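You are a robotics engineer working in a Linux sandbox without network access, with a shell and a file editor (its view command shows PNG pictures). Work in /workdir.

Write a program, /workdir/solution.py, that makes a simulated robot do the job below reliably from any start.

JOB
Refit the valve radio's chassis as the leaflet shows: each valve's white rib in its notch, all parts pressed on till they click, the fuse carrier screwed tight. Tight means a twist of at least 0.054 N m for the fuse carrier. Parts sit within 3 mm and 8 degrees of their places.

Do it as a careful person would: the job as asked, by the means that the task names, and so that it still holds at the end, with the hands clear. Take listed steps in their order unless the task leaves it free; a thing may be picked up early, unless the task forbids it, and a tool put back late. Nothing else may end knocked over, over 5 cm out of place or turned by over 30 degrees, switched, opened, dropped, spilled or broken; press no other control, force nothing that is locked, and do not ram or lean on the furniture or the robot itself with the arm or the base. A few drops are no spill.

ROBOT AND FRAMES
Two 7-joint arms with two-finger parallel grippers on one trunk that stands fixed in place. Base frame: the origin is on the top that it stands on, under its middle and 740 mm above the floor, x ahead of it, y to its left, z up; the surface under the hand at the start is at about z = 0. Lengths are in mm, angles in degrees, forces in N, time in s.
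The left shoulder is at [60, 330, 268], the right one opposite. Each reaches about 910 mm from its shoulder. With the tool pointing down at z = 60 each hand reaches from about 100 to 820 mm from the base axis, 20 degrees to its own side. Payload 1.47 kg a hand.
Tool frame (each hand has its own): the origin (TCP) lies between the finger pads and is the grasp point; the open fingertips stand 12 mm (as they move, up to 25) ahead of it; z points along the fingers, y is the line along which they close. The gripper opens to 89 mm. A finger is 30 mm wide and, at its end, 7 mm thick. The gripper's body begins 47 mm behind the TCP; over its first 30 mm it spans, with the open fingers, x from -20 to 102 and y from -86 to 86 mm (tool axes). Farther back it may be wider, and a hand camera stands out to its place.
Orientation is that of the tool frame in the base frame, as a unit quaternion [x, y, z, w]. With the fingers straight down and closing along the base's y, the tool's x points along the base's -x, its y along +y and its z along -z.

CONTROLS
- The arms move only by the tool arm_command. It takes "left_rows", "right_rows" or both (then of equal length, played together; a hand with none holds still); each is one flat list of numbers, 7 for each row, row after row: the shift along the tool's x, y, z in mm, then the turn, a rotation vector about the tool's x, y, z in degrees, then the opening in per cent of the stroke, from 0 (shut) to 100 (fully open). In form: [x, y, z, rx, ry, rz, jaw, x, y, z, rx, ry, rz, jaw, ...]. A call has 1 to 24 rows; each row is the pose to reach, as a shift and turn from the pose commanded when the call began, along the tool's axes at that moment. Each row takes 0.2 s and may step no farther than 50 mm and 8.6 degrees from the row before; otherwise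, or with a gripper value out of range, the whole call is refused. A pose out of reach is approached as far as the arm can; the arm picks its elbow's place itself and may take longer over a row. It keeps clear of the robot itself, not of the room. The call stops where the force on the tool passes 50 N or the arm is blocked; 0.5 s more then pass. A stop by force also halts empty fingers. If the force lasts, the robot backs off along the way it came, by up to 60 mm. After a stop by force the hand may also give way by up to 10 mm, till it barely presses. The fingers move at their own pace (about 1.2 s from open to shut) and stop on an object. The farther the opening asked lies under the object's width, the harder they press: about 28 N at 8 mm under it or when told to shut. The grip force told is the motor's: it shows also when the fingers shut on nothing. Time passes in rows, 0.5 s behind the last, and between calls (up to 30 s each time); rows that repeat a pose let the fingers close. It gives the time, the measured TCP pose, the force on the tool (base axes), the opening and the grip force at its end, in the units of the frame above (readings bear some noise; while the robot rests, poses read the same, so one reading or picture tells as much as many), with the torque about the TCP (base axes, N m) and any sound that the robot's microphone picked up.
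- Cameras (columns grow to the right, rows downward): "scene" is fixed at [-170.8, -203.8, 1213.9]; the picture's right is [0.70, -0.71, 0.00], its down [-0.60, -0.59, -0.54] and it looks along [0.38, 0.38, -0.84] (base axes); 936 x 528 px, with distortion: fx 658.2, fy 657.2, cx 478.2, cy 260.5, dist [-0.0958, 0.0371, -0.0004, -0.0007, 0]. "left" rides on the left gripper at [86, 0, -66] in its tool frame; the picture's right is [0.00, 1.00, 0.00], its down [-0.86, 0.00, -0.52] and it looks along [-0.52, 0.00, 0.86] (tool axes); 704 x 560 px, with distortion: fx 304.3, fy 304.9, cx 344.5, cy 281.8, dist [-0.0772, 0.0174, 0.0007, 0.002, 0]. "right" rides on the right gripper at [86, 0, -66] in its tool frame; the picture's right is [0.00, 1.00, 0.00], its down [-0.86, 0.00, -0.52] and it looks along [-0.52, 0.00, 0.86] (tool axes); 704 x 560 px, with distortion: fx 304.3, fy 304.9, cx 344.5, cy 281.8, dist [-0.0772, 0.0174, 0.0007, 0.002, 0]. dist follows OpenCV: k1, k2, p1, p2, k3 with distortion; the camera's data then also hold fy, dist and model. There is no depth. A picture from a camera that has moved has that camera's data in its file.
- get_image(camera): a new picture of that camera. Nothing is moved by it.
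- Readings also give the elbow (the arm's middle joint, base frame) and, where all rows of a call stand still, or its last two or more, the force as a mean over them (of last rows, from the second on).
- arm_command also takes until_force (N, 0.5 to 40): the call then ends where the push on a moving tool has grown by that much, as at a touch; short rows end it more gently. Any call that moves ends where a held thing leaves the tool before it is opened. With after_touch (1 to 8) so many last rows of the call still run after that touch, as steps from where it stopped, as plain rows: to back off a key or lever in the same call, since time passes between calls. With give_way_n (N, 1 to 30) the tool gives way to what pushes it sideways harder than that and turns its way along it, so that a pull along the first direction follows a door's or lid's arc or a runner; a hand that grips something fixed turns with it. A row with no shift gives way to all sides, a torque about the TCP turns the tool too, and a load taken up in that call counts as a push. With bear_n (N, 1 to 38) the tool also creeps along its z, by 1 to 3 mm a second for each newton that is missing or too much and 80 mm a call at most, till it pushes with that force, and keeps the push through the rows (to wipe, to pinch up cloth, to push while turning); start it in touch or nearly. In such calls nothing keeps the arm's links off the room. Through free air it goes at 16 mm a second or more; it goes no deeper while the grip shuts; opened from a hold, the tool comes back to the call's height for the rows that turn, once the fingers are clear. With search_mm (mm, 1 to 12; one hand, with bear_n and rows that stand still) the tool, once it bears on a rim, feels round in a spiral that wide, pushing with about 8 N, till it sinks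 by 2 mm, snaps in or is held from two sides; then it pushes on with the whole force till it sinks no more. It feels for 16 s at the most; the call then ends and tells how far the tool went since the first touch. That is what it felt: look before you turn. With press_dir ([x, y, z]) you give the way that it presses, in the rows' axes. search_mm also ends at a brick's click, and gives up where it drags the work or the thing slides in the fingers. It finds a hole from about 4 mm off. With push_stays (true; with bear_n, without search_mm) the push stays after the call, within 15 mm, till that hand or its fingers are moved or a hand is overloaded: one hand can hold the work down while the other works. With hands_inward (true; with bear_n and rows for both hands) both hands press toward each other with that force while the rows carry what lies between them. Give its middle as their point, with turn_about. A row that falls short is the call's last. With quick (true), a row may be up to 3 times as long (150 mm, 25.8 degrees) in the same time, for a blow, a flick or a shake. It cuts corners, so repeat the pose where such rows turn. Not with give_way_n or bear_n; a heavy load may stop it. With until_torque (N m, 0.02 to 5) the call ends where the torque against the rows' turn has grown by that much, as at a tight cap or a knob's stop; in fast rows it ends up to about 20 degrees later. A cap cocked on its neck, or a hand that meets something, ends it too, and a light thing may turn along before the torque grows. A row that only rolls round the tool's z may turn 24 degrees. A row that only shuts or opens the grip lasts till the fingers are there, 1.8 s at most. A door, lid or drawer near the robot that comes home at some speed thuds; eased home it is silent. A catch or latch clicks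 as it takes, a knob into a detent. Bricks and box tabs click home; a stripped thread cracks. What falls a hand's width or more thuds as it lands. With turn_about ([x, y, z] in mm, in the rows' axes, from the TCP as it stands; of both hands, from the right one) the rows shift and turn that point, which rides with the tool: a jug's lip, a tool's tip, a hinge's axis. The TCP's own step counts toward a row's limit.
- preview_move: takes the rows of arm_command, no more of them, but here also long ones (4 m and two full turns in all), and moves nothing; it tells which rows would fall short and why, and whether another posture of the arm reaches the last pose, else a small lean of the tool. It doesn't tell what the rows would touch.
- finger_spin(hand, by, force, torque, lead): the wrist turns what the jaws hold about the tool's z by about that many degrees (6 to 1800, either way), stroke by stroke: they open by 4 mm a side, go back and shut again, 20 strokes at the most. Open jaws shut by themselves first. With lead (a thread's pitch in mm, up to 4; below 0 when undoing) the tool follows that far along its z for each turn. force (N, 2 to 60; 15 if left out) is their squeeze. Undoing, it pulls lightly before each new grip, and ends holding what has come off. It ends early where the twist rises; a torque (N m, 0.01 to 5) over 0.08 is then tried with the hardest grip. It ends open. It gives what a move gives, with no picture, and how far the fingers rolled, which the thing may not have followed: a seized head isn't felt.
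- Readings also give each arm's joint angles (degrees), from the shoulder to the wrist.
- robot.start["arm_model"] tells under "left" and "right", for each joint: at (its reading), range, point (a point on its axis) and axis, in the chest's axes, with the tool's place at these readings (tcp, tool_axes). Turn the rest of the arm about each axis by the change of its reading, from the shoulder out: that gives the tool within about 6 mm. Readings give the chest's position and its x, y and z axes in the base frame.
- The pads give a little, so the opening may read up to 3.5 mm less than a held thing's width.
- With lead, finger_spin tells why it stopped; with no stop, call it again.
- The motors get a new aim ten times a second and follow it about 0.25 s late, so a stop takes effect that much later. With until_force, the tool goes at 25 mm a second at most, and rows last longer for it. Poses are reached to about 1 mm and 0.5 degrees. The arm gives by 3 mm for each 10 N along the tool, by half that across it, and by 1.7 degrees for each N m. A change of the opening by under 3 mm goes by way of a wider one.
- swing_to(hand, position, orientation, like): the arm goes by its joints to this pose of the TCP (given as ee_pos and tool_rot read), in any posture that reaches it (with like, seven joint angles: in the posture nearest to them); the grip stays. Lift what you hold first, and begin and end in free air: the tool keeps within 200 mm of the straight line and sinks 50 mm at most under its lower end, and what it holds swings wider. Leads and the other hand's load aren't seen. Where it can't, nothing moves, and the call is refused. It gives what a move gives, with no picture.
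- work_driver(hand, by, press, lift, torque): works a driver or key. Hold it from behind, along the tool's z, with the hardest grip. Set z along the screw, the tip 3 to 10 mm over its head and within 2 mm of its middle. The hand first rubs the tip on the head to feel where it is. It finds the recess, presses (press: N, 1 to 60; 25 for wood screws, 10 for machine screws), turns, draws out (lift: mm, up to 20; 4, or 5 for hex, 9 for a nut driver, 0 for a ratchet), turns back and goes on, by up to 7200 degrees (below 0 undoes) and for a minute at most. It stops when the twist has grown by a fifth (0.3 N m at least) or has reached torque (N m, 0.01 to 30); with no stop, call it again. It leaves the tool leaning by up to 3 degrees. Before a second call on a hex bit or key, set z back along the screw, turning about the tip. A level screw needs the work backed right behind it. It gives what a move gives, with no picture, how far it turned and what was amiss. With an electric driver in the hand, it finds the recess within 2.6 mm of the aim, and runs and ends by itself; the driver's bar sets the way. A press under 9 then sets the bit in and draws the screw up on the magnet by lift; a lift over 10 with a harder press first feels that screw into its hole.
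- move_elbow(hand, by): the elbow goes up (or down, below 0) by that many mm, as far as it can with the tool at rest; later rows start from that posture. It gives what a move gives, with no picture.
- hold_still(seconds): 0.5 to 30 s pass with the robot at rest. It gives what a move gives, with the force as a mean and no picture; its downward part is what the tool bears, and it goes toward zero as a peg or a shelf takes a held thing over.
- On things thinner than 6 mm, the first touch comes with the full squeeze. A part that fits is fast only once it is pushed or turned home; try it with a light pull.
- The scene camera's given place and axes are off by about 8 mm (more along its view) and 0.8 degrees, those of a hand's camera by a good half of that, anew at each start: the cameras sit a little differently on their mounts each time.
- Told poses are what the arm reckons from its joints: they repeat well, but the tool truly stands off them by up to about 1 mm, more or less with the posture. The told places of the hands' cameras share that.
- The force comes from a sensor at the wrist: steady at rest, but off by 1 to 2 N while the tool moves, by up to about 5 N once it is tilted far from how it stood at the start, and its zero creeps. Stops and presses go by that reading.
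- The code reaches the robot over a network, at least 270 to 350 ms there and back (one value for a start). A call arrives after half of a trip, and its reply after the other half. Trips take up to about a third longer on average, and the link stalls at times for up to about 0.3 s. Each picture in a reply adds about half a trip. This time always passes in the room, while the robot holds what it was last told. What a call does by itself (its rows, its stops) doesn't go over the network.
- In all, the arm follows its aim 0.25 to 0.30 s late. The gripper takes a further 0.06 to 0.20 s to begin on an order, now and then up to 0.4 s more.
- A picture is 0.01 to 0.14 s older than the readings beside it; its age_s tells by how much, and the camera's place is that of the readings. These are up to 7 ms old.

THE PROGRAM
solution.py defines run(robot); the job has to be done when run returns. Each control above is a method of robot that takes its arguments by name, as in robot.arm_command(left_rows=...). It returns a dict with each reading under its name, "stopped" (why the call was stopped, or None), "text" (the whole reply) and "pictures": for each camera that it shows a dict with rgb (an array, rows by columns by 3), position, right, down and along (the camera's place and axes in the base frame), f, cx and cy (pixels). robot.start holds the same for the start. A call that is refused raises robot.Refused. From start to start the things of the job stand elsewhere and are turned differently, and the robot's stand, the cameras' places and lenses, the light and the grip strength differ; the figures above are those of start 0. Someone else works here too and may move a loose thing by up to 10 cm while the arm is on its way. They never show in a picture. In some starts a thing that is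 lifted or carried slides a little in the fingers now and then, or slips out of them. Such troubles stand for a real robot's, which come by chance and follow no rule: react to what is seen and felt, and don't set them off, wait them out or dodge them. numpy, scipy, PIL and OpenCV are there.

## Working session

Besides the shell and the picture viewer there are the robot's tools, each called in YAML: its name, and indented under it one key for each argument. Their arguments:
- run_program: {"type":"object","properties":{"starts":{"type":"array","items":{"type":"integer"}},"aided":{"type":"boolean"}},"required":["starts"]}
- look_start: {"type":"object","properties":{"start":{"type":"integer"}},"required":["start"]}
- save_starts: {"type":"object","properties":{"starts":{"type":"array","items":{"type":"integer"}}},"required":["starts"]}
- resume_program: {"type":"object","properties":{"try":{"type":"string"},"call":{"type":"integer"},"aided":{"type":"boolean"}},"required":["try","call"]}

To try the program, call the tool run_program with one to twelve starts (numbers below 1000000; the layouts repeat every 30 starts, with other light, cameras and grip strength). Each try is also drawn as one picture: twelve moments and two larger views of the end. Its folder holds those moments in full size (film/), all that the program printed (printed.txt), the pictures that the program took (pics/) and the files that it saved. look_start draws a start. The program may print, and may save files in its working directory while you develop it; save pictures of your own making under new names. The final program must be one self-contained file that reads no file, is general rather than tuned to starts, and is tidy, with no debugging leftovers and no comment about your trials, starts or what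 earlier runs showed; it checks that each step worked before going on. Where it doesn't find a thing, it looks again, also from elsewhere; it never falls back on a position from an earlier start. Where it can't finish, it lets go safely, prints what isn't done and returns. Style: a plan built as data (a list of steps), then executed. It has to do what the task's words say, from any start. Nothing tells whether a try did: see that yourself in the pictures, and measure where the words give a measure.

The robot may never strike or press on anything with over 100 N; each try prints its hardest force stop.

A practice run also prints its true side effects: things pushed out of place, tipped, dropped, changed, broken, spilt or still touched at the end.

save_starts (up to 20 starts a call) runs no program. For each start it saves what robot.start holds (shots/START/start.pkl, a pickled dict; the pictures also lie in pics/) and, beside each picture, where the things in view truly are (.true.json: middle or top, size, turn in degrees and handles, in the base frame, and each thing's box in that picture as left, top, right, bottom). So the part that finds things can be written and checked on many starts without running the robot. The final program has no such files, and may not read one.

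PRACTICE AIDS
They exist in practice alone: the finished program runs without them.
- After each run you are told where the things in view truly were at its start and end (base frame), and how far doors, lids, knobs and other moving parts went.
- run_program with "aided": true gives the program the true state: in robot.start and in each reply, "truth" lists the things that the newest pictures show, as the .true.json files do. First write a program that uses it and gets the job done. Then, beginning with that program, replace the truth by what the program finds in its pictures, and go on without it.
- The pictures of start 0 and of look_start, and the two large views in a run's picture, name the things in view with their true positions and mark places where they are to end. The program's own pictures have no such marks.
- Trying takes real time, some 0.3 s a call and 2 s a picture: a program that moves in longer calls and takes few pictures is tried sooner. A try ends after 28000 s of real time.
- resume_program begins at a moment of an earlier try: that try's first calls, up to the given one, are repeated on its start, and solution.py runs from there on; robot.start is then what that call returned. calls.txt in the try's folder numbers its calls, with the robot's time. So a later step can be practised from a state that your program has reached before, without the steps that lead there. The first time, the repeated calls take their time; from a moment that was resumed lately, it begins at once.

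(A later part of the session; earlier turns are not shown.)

```bash
cd /workdir; cat src/g_parts.py src/h_bench.py
```

```text
@dataclass(eq=False)
class Thing:
    """One part, where it was last seen."""
    kind: Kind
    foot: np.ndarray
    axes: np.ndarray
    doubt: float = 0.0      # how far off its place may be
    trust: float = 0.0      # how much speaks for its being there
    seen: int = 0           # the number of the last look that showed it
    stripes: np.ndarray = field(default_factory=lambda: np.zeros((2, 180)))
    failed: list = field(default_factory=list)      # the hands and tool axes with which it has been tried
    misfits: list = field(default_factory=list)     # the steps in whose place it sits without a click

    @property
    def middle(self):
        return self.foot + self.axes[:, 2] * self.kind.height / 2

    @property
    def standing(self):
        return self.axes[2, 2] > 0.95

    def rings(self, count=24):
        return self.foot + self.kind.rings(count) @ self.axes.T

    def prism(self):
        kind, top = self.kind, self.rings(8)[..., 2].max()
        if abs(self.axes[2, 2]) < 0.95:
            return prism(self.middle, (kind.height / 2, max(kind.radius, kind.breadth)), bearing(self.axes[:, 2]), top)
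        if kind.breadth:
            return prism(self.middle, (kind.radius, kind.breadth), bearing(self.axes[:, 0]), top)
        return prism(self.middle, (0, 0), 0, top, kind.radius)

    def moved(self, change):
        """The same part shifted, and turned about its middle."""
        axes = spin(change[3:]) @ self.axes
        return Thing(self.kind, self.middle + change[:3] - axes[:, 2] * self.kind.height / 2, axes)

    def balls(self):
        return carry_balls(self.kind.balls(), self.foot, self.axes)

    def overlaps(self, other):
        return ball_gap(self.balls(), other.balls()) < -8

    def merge(self, other):
        """Take in a new sight of the same part."""
        self.trust = min(self.trust + other.trust, 4)
        moved = length(other.middle - self.middle) > 4 + 2 * (self.doubt + other.doubt)
        self.stripes = other.stripes + self.stripes * (not moved)
        if moved or other.doubt < self.doubt + 0.3:
            self.foot, self.doubt = other.foot, other.doubt
            if not self.standing:
                self.axes = other.axes
            elif self.kind.breadth:
                change = bearing(other.axes[:, 0]) - bearing(self.axes[:, 0])
                self.axes = turn(2, wrap(change, 360 / self.kind.symmetry)) @ self.axes


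def lying(kind, middle, heading):
    """A part on its side, its top toward this heading."""
    axes = turn(2, heading) @ turn(1, 90)
    return Thing(kind, middle - axes[:, 2] * kind.height / 2, axes)


# ---------------------------------------------------------------- finding parts in a picture

def unpack_network():
    """The layers of the small network that tells the kinds of part from the background."""
    packed = zlib.decompress(base64.b85decode("".join(NETWORK.split())))
    layers, at = {}, 0
    for name, (taps, inputs, outputs) in NETWORK_SHAPE.items():
        scale, bias = np.frombuffer(packed, "<f2", 2 * outputs, at).astype(np.float32).reshape(2, -1)
        weights = np.frombuffer(packed, np.int8, taps * inputs * outputs, at + 4 * outputs)
        layers[name] = weights.reshape(taps, inputs, outputs) * scale, bias
        at += 4 * outputs + weights.size
    return layers


def run_network(layers, rgb):
    """At half size, for each pixel: log odds of background and of each kind, height on the part, log odds of a rib."""
    def mix(name, image):
        return image @ layers[name][0][0] + layers[name][1]

    def convolve(name, image, spread=1):
        (weights, bias), (rows, columns, _) = layers[name], image.shape
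        padded = np.pad(np.maximum(image, 0), ((spread, spread), (spread, spread), (0, 0)))
        image = image + bias
        for tap, (i, j) in zip(weights, itertools.product((0, spread, 2 * spread), repeat=2)):
            image += padded[i:i + rows, j:j + columns] @ tap
        return image

    def gather(image, size):
        patches = np.lib.stride_tricks.sliding_window_view(image, (size, size, image.shape[2]))[::2, ::2]
        return patches.reshape(*patches.shape[:2], -1)

    rows, columns, _ = rgb.shape
    image = (tone(rgb) - np.float32((4.7, 4.5, 4.2))) @ np.float32(((0.6, 1.8, 1.5), (0.6, 0, -3), (0.6, -1.8, 1.5)))
    image = np.pad(image, ((1, 1 + -rows % 16), (1, 1 + -columns % 16), (0, 0)), "edge")
    levels = [convolve("e1", mix("stem", gather(image, 4)))]
    for level in "234":
        levels.append(convolve("e" + level, mix("d" + level, gather(np.maximum(levels[-1], 0), 2))))
    image = convolve("f4", levels.pop(), 2)
    for level in "321":
        image = convolve("g" + level, levels.pop() + mix("u" + level, np.maximum(image, 0)).repeat(2, 0).repeat(2, 1))
    return mix("out", np.maximum(image, 0))[:rows // 2, :columns // 2]


def segment(layers, view, expected):
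    """Chances of the kinds, heights on the parts and chances of a rib; what is near is judged in a halved picture."""
    outputs = run_network(layers, view.rgb)
    size = outputs.shape[1::-1]
    pixels = level_grid((0, 0), view.size, 16, 0)[..., :2] + 8
    ground = cv2.resize(length(view.on_level(pixels, 10) - view.position), size)
    near = (view.focal[0] / np.minimum(ground, view.cover(expected)[::2, ::2]) - 1.6).clip(0, 0.6) / 0.6
    if near.any():
        coarse = cv2.resize(run_network(layers, cv2.resize(view.rgb, size, interpolation=cv2.INTER_AREA)), size)
        outputs = outputs + near[..., None].astype(np.float32) * (coarse - outputs)
    odds = np.exp(outputs[..., :-2] - outputs[..., :-2].max(-1, keepdims=True))
    return (odds / odds.sum(-1, keepdims=True), (outputs[..., -2].clip(-1, 1) + 1) / 2,
            (np.tanh(outputs[..., -1] / 2) + 1) / 2)


class Sighting:
    """The parts in one picture: fits their shapes to the pixels that the network gives to their kind."""

    SLIDE, SLIDE_AND_TURN = np.eye(6)[[0, 1]], np.eye(6)[[0, 1, 5]]
    FAINTEST, LEASH = 0.6, 30.0

    def __init__(self, view, layers, fixed, expected):
        self.view, self.fixed = view, fixed
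        balls = np.concatenate([np.zeros((0, 4))] + [thing.balls() for thing in expected])
        self.chances, self.heights, self.ribs = segment(layers, view, balls)
        self.labels = self.chances.argmax(-1)
        self.unclaimed = self.labels > 0
        self.chassis_due, self.chassis_found, self.true_eye = 0, 0, (view.position, view.axes)
        self.twisted = 0.0

    def as_told(self, point):
        """Where a point of the chassis lies as the arm reckons it in this posture."""
        return self.view.position + self.view.axes @ ((point - self.true_eye[0]) @ self.true_eye[1])

    def scale(self, point):
        """Pixels to a millimetre at a point."""
        return self.view.focal[0] / length(point - self.view.position)

    def weight(self, thing):
        return min(self.scale(thing.middle), 1.7) ** 2 * (self.scale(thing.middle) > self.FAINTEST)

    def hold(self, thing):
        """Note how a valve in the hand has turned; leave out the held part, and what lies behind it."""
        self.twisted = self.twist(thing) if thing.kind.keyed and thing.standing else 0.0
        self.claim(thing)
        self.view.robot_depth = np.minimum(self.view.robot_depth, self.view.cover(thing.balls()))

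    def hulls(self, thing):
        """The thing's slices, each as its outline's corners in space and in the picture."""
        rings = thing.rings()
        slices = np.concatenate([rings[:-1], rings[1:]], 1)
        pixels = self.view.project(slices)
        corners = [cv2.convexHull(each.astype(np.float32), returnPoints=False)[:, 0] for each in pixels]
        return [(slices[i, which], pixels[i, which]) for i, which in enumerate(corners)]

    def contour(self, thing):
        """Points on the thing's outline, and the outward direction in the picture at each."""
        hulls, points, normals = self.hulls(thing), [], []
        outward = [unit((np.roll(pixels, -1, 0) - pixels)[:, ::-1] * (1, -1)) for _, pixels in hulls]
        for (corners, pixels), directions in zip(hulls, outward):
            run = np.r_[0, np.cumsum(length(np.roll(pixels, -1, 0) - pixels))]
            edge, share = np.divmod(np.interp(np.arange(1, run[-1], 3), run, np.arange(len(run))), 1)
            edge = edge.astype(int)
            points.append(corners[edge] + share[:, None] * (np.roll(corners, -1, 0) - corners)[edge])
            normals.append(directions[edge])
        points, normals = np.concatenate(points), np.concatenate(normals)
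        probes = self.view.project(points) + 0.3 * normals
        outer = np.all([(probes @ directions.T > (pixels * directions).sum(-1)).any(-1)
                        for (_, pixels), directions in zip(hulls, outward)], 0)
        return points[outer], normals[outer]

    def silhouette(self, thing):
        mask = np.zeros(self.labels.shape, np.uint8)
        for _, pixels in self.hulls(thing):
            cv2.fillConvexPoly(mask, (8 * pixels - 4).round().astype(np.int32), 1, cv2.LINE_4, 4)
        return mask

    def in_sight(self, points):
        return self.view.sees(points)[0] & ~hidden(self.view.position, points, self.fixed)

    def refine(self, thing, moves):
        """Shift and turn a thing, by these moves only, till its outline lies on the edge of its pixels."""
        own = np.dstack([self.chances[..., KINDS.index(thing.kind) + 1], self.chances[..., 0]])
        total, information = np.zeros(len(moves)), np.eye(len(moves)) / self.LEASH ** 2
        scale, fitted = self.scale(thing.middle), thing.moved(np.zeros(6))
        for window in 3 + scale * np.array([7, 4, 2, 1]):
            points, normals = self.contour(fitted)
            seen = self.in_sight(points)
            if seen.sum() < 8:
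                break
            points, normals = points[seen], normals[seen]
            pixels, steps = self.view.project(points), np.arange(-window, window + 0.1, 0.5)
            inside, ground = np.moveaxis(sample(own, (pixels[:, None] + normals[:, None] * steps[:, None] - 0.5) / 2), -1, 0)
            lead, rows = inside - ground, np.arange(len(points))
            edges = (lead[:, :-1] > 0) & (lead[:, 1:] <= 0) & (inside[:, :-1] > 0.3)
            at = np.where(edges, abs(steps[:-1] + 0.25), np.inf).argmin(1)
            shifts = steps[at] + 0.5 * lead[rows, at] / np.maximum(lead[rows, at] - lead[rows, at + 1], 1e-6)
            flows = moves[:, None, :3] + np.cross(np.radians(moves[:, None, 3:]), points - fitted.middle)
            rates = ((self.view.project(points + 0.1 * flows) - pixels) * normals).sum(-1).T / 0.1
            change = np.zeros(len(moves))
            for _ in range(3):
                weights = edges.any(1) / (1 + ((shifts - rates @ change) / (0.25 * window)) ** 2) / 6
                information = rates.T @ (weights[:, None] * rates) + np.eye(len(moves)) / self.LEASH ** 2
                change = np.linalg.solve(information, rates.T @ (weights * shifts) - total / self.LEASH ** 2)
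            total += change
            fitted = thing.moved(total @ moves)
        fitted.doubt = math.sqrt(np.linalg.inv(information)[:2, :2].trace()) + 0.3 / scale
        return fitted

    def support(self, thing):
        """How much of the thing is in plain view, and how much of that is shown as its kind."""
        rings = thing.rings(8)
        rings = 0.7 * rings + 0.3 * rings.mean(1, keepdims=True)
        levels = np.linspace(0.1, 0.9, 7) * thing.kind.height
        shares = np.array([np.interp(levels, [z for z, _ in thing.kind.profile], row) for row in np.eye(len(rings))])
        points = np.tensordot(shares.T, rings, 1).reshape(-1, 3)
        column, row = (self.view.project(points) // 2).clip(0, self.view.size // 2 - 1).astype(int).T
        own = self.labels[row, column] == KINDS.index(thing.kind) + 1
        plain = self.in_sight(points) & (own | (self.labels[row, column] == 0))
        return plain.mean(), own[plain].mean() if plain.any() else 0.0

    def claim(self, thing):
        """Mark a thing's pixels as accounted for."""
        own = self.labels == KINDS.index(thing.kind) + 1
        self.unclaimed &= ~(own & (cv2.dilate(self.silhouette(thing), np.ones((5, 5))) > 0))

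    def guesses(self, kind, pixels, heights, level):
        """Ways in which a part of this kind could make these pixels: standing, then lying."""
        votes = self.view.on_level(pixels, level + heights * kind.height)
        few = votes[::1 + len(votes) // 150]
        crowd = length(few[:, None, :2] - few[:, :2]) < 1.2 * kind.radius + kind.breadth / 2
        foot = np.r_[few[crowd[crowd.sum(1).argmax()], :2].mean(0), level]
        foot[:2] += 0.4 * kind.radius * unit(foot - self.view.position)[:2]
        for yaw in np.arange(0, 360 / kind.symmetry, 30) if kind.breadth else [0]:
            yield Thing(kind, foot, turn(2, yaw))
        spots = self.view.on_level(pixels, level + kind.radius)
        middle = spots.mean(0)
        uphill = (heights - heights.mean()) @ (spots - middle)
        longest = np.linalg.svd(spots - middle, full_matrices=False)[2][0]
        for way in (longest * np.sign(longest @ uphill + 1e-9), uphill):
            yield lying(kind, middle, bearing(way))

    def agreement(self, thing, patch):
        """How well a thing's silhouette and the heights on it agree with a patch of pixels, 0 to 1."""
        mask = self.silhouette(thing) > 0
        row, column = np.nonzero(mask & patch)
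        if len(row) < 4:
            return 0.0
        rays = self.view.rays(np.c_[column, row][::1 + len(row) // 100] * 2 + 0.5)
        heights = self.heights[row, column][::1 + len(row) // 100] * thing.kind.height
        spines = thing.foot + heights[:, None] * thing.axes[:, 2] - self.view.position
        apart = length(np.cross(spines, rays)) - math.hypot(thing.kind.radius, thing.kind.breadth)
        plain, shown = self.support(thing)
        return shown * (plain > 0.2) * math.sqrt(len(row) / patch.sum()) * (apart < 3).mean()

    def things(self, bears):
        """The parts that account for the unclaimed pixels; bears tells where a part can rest."""
        found = []
        for label in np.unique(self.labels[self.unclaimed]):
            kind = KINDS[label - 1]
            for _ in range(6):
                count, patches, sizes, _ = cv2.connectedComponentsWithStats(
                    (self.unclaimed & (self.labels == label)).astype(np.uint8))
                if count < 2 or sizes[1:, cv2.CC_STAT_AREA].max() < 10:
                    break
                patch = patches == 1 + sizes[1:, cv2.CC_STAT_AREA].argmax()
                thing = self.explain(kind, patch, bears)
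                if thing:
                    found.append(thing)
                    self.claim(thing)
                else:
                    self.unclaimed &= ~patch
        return found

    def explain(self, kind, patch, bears):
        row, column = np.nonzero(patch)
        pixels, best, chosen = np.c_[column, row] * 2 + 0.5, 0.5, None
        for level in (0.0, PLATE_TOP):
            spot = self.view.on_level(pixels.mean(0), level + kind.radius)
            scale = self.scale(spot)
            if scale < self.FAINTEST or not bears(spot, level, 25) or 4 * len(row) < 0.6 * (scale * kind.radius) ** 2:
                continue
            for guess in self.guesses(kind, pixels, self.heights[row, column], level):
                if guess.standing or best < 0.85:
                    thing = self.refine(guess, self.SLIDE if guess.standing and not kind.breadth else self.SLIDE_AND_TURN)
                    score = self.agreement(thing, patch) - 0.1 * (not thing.standing) - 0.1 * (level > 0)
                    if score > best and bears(thing.middle, level):
                        best, chosen = score, thing
        if chosen is None or chosen.doubt > 10:
            return None
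        chosen.doubt += 20 * max(0.0, 0.85 - best)
        chosen.trust = self.weight(chosen) * min(1.0, 2.5 * (best - 0.5)) * self.support(chosen)[0]
        if kind.keyed and chosen.standing and self.scale(chosen.foot) > 1:
            chosen.stripes = self.stripes(chosen)
        return chosen

    def stripes(self, thing):
        """Round a standing valve's base, in steps of 2 degrees: the weighted chance of its rib, and the weights."""
        outward = circle(1, 0, 180)
        points = thing.foot + RIB_RADIUS * outward[:, None] + np.outer((3.5, 6.5, 9.5, 12.5), UP)
        offsets = self.view.position - points
        facing = (unit(offsets) * outward[:, None]).sum(-1)[:, 0]
        eave = max((radius - RIB_RADIUS) / (height - 10.5) for height, radius in thing.kind.profile[2:])
        cells = (self.view.project(points) - 0.5) / 2
        own = sample(self.chances[..., KINDS.index(thing.kind) + 1], cells)
        plain = (self.in_sight(points) & (own > 0.3)).all(1) & (facing > 0.22 + 0.6 * eave)
        weights = plain * (facing * self.view.focal[0] / length(offsets[:, 0])) ** 4
        return np.array([weights * sample(self.ribs, cells).mean(1), weights])

    def twist(self, valve):
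        """How far a held valve has turned, by the light streak of its rib on the dark base; 0 where that does not show."""
        foot = self.refine(valve, np.eye(6)[[2]]).foot
        sight = foot - self.view.position

        def across(offsets):
            return wrap(bearing(sight) - bearing(sight + offsets))

        band = VALVE_BASE[0][1] * turn(2, bearing(-sight) + np.arange(-60, 61))[..., 0]
        pixels = self.view.project(foot + band[:, None] + np.outer((6, 8, 10), UP))
        light = tone(sample(self.view.smooth, pixels).min(-1)).mean(1)
        excess = ((light - np.percentile(light, 30)) / 0.9).clip(0, 1) - 0.5
        running, twists = np.cumsum(excess * np.gradient(across(band))), np.arange(-20, 20.1, 0.5)
        corners = across(RIB_CORNERS @ turn(2, -twists) @ valve.axes.T)
        low, high = corners.min(1), corners.max(1)
        scores = (np.interp(high, across(band), running) - np.interp(low, across(band), running)) / (high - low)
        return np.average(twists, weights=np.maximum(scores - scores.max() + 0.05, 0)) if scores.max() > 0.25 else 0.0


def rib_bearing(stripes):
    """Where the white rib points, or None where it has not been seen."""
    chance = stripes[0] / (stripes[1] + 0.01)
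    peak = np.convolve(np.tile(chance, 3), np.ones(7), "same")[180:360].argmax()
    near = np.arange(peak - 9, peak + 10)
    if chance[peak] < 0.55 or stripes[1, near[3:-3] % 180].min() < 0.08:
        return None
    return 2 * np.average(near, weights=np.maximum(chance[near % 180] - 0.3 * chance[peak], 0))


# ---------------------------------------------------------------- what the pictures have shown of the table

# What stands up from the bare chassis: middle, radius and top.
STUBS = [*(((u, v), 17, 55) for u, v in ((-135, 75), (-72, 75), (-135, 12), (-15, 12), (105, 12))),
         *(((u, 75), 15.5, 57) for u in (-12, 45)), *(((u, 12), 13, 84) for u in (-75, 45)),
         *(((u, -62), 4, 63) for u in (-148, -103, -58)), *(((u, -80), 4, 60) for u in (5, 69, 133)),
         ((109, 76), 14, 90), ((146, 76), 9, 95)]
CAMERA = np.array([86.4, 0, -66.3])
TALLEST = max(kind.height for kind in KINDS)


def level_prism(top):
    return prism((0, 0), (3000, 3000), 0, top)


class Bench:
    """The walls, the leaflet, the chassis and the parts, as far as they have been seen."""

    def __init__(self, arms):
        self.arms, self.layers, self.chassis = arms, unpack_network(), Chassis()
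        self.edges = np.array([660, max((arms.balls("left") @ (0, 1, 0, 1)).max() + 20, SHOULDER["left"][1] + 170)])
        self.edge_found = False
        self.leaflet = None
        self.loose, self.fitted = [], []
        self.looks = 0
        self.cells = level_grid((-30, -630), (720, 1100), 30, 20).reshape(-1, 3)
        self.covered = np.zeros(len(self.cells))

    def walls(self, margin=0):
        """The walls behind the table's far and left edges."""
        back, left = self.edges + 15 - margin
        return [prism((back + 1000, 0), (1000, 3000), 0, 3000), prism((0, left + 1000), (3000, 1000), 0, 3000)]

    def room(self):
        """The robot's stand, the walls, the leaflet, and the other kit to its right."""
        prisms = MAST + ARM_FEET + self.walls()
        if self.leaflet is None:
            return prisms + [prism((1430, 0), (1000, 3000), 0, 275), level_prism(150)]
        (x, y, yaw), (run, _, top) = self.leaflet, LEAFLET_RISE
        return prisms + [prism(turn(2, yaw) @ (102, 0, 0) + (x, y, 0), (110, LEAFLET_HALF + 3), yaw, top, lean=run / top),
                         prism((x + 100, y - 1250), (150, 550), 0, 300), prism((400, y - 1200), (400, 550), 0, 150)]

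    def built(self):
        """The chassis with all that stands on it."""
        place, yaw = self.chassis.place, self.chassis.yaw
        return ([prism(place((0, 0, 0)), PLATE_HALF, yaw, PLATE_TOP),
                 prism(place((*TRANSFORMER[0], 0)), TRANSFORMER[1], yaw, 82)]
                + [prism(place((*middle, 0)), (0, 0), 0, top, radius) for middle, radius, top in STUBS]
                + [self.seated(step).prism() for step in self.fitted])

    def screens(self):
        """The large things that may hide a part."""
        return MAST + (self.built()[:2] if self.leaflet else [])

    def obstacles(self, but=None):
        """What a gripper has to keep clear of when it goes down, beside the table itself."""
        return self.room() + self.built() + [thing.prism() for thing in self.loose if thing is not but]

    def airspace(self):
        """What a swing has to keep clear of, wherever the loose parts may be by now."""
        if self.leaflet is None:
            return self.room()
        return self.room() + self.skyline()

    def skyline(self):
        standing = self.built() + [thing.prism() for thing in self.loose]
        return [each for each in standing if each.top > TALLEST + 1] + [level_prism(TALLEST)]

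    def seated(self, step):
        """A step's part as it is to sit."""
        return Thing(step.kind, self.chassis.place(step.seat), turn(2, self.chassis.yaw - 90 * step.kind.keyed))

    def off_chassis(self, points):
        """How far points lie outside the chassis' outline."""
        local = (points - self.chassis.place((0, 0, 0))) @ turn(2, self.chassis.yaw)
        return (abs(local[..., :2]) - PLATE_HALF).max(-1)

    def on_table(self, points, margin=0):
        """Which points lie on the stretch of the table that belongs to the job."""
        return ((points[..., :2] < self.edges - margin) & (points[..., :2] > (margin - 50, self.leaflet[1] - 570))).all(-1)

    def bears(self, spot, level, slack=0):
        """Whether a part at this spot can rest at this height: on the chassis, or on the free table."""
        if level:
            return self.off_chassis(spot) < 5 + slack
        taken = MAST + ARM_FEET + self.built()[:1]
        return self.on_table(spot, -30) and prism_gaps(np.r_[spot[:2], 3, 0], taken) > -slack

    def view(self, camera, pictures=None):
        picture = (pictures or self.arms.robot.get_image(camera=camera)["pictures"])[camera]
        if camera in HANDS:
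            position, axes = self.arms.pose(camera)
            picture = {**picture, "position": position + axes @ CAMERA}
        robot = np.concatenate([self.arms.balls(hand, laden=False) for hand in HANDS])
        return View(camera, picture, robot, self.chassis.mount(camera))

    def locate(self, views):
        """Find the chassis, and the leaflet behind it, in some pictures; tells whether both were there."""
        score, x, y, yaw = match_chassis(views)
        if score < 0.25:
            return False
        self.chassis.guess(x, y, yaw)
        if not sum(self.chassis.fit(view, self.built())[1] for view in views if view.camera in HANDS):
            return False
        for view in views:
            view.correct(self.chassis.mount(view.camera))
        self.cells[:, 2] = 20 + PLATE_TOP * (self.off_chassis(self.cells) < 0)
        if self.leaflet is None:
            score, *leaflet = find_leaflet(views, y)
            self.leaflet = leaflet if score > 0.12 else None
        return self.leaflet is not None

    def measure_edges(self, views):
        x, y, _ = self.leaflet
        back = table_edge(views, 0, (y + 250, y + 500), x)[0]
        left, self.edge_found = table_edge(views, 1, (50, 480), y + 300)
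        self.edges = np.array([max(back, x + LEAFLET_RISE[0] + 30), left if self.edge_found else max(left, self.edges[1])])

    def look(self, hand, held=None):
        """Take a picture with a hand's camera and learn from it; the held part's pixels are left out."""
        view, seated = self.view(hand), [self.seated(step) for step in self.fitted]
        sighting = Sighting(view, self.layers, self.screens(), self.loose + seated + [held] * bool(held))
        if held:
            sighting.hold(held)
        sighting.chassis_due, sighting.chassis_found = self.chassis.fit(view, self.built())
        sighting.true_eye = view.position, view.axes
        view.correct(self.chassis.mount(hand))
        for thing in seated:
            sighting.claim(thing)
        self.looks += 1
        self.absorb(sighting, seated)
        self.covered = np.maximum(self.covered, self.clarity(view.position, view.axes, self.cells, self.arms.balls(hand)))
        return sighting

    def clarity(self, eye, axes, points, own):
        """In how many pixels a millimetre of level ground at these points shows to a hand's camera."""
        offsets = points - eye
        local, distance = offsets @ axes, length(offsets)
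        clarity = (abs(local[:, :2]) < local[:, 2:] * (1.05, 0.85)).all(-1) * 304 * -offsets[:, 2] / distance ** 2
        shown = np.flatnonzero(clarity > 0.2)
        balls = np.concatenate([own, *(self.arms.balls(hand)[:8] for hand in HANDS)])
        along = unit(offsets[shown]) @ (balls[:, :3] - eye).T
        near = (along > balls[:, 3]) & (along < distance[shown, None])
        blocked = (near & (length(balls[:, :3] - eye) ** 2 - along ** 2 < (balls[:, 3] + 5) ** 2)).any(-1)
        clarity[shown[blocked | hidden(eye, points[shown], self.screens())]] = 0
        return clarity * (clarity > 0.2)

    def absorb(self, sighting, seated):
        """Weigh the parts found in a picture against those known."""
        fresh = [thing for thing in sighting.things(self.bears) if not any(map(thing.overlaps, seated))]
        for known in self.loose:
            known.doubt = min(known.doubt + 0.2, max(known.doubt, 3))
            same = [thing for thing in fresh if thing.kind is known.kind and thing.standing == known.standing
                    and length(thing.middle - known.middle) < min(10 + 2 * (thing.doubt + known.doubt), 28)]
            if same:
                fresh.remove(same[0])
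                known.merge(same[0])
                known.seen = self.looks
                continue
            plain, shown = sighting.support(known)
            if plain > 0.6 and shown < 0.2:
                known.trust -= 2 * plain * sighting.weight(known)
        for thing in fresh:
            thing.seen = self.looks
            for known in self.loose:
                if known.trust > 0 and known.overlaps(thing):
                    known.trust, thing.trust = known.trust - max(thing.trust, 0), thing.trust - known.trust
        self.loose = [thing for thing in self.loose + fresh if thing.trust > 0]
        for thing in self.loose:
            if thing.kind.keyed and thing.standing:
                thing.axes = turn(2, rib_bearing(thing.stripes) or 0)

    def stock(self, kind):
        """The loose parts of a kind, the surest first."""
        return sorted((thing for thing in self.loose if thing.kind is kind), key=lambda thing: -thing.trust)

    def loosen(self, balls):
        """Count the snapped part that these balls touch as loose again, standing in its place."""
        gaps = {step: prism_gaps(balls, [self.seated(step).prism()]).min() for step in self.fitted if step.kind is not FUSE}
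        if gaps and min(gaps.values()) < 6:
            step = min(gaps, key=gaps.get)
            thing = self.seated(step)
            thing.trust = 4
            thing.stripes = np.array([abs(wrap(np.arange(0, 360, 2) - bearing(thing.axes[:, 0]))) < 7, np.ones(180)])
            self.fitted.remove(step)
            self.loose.append(thing)
```

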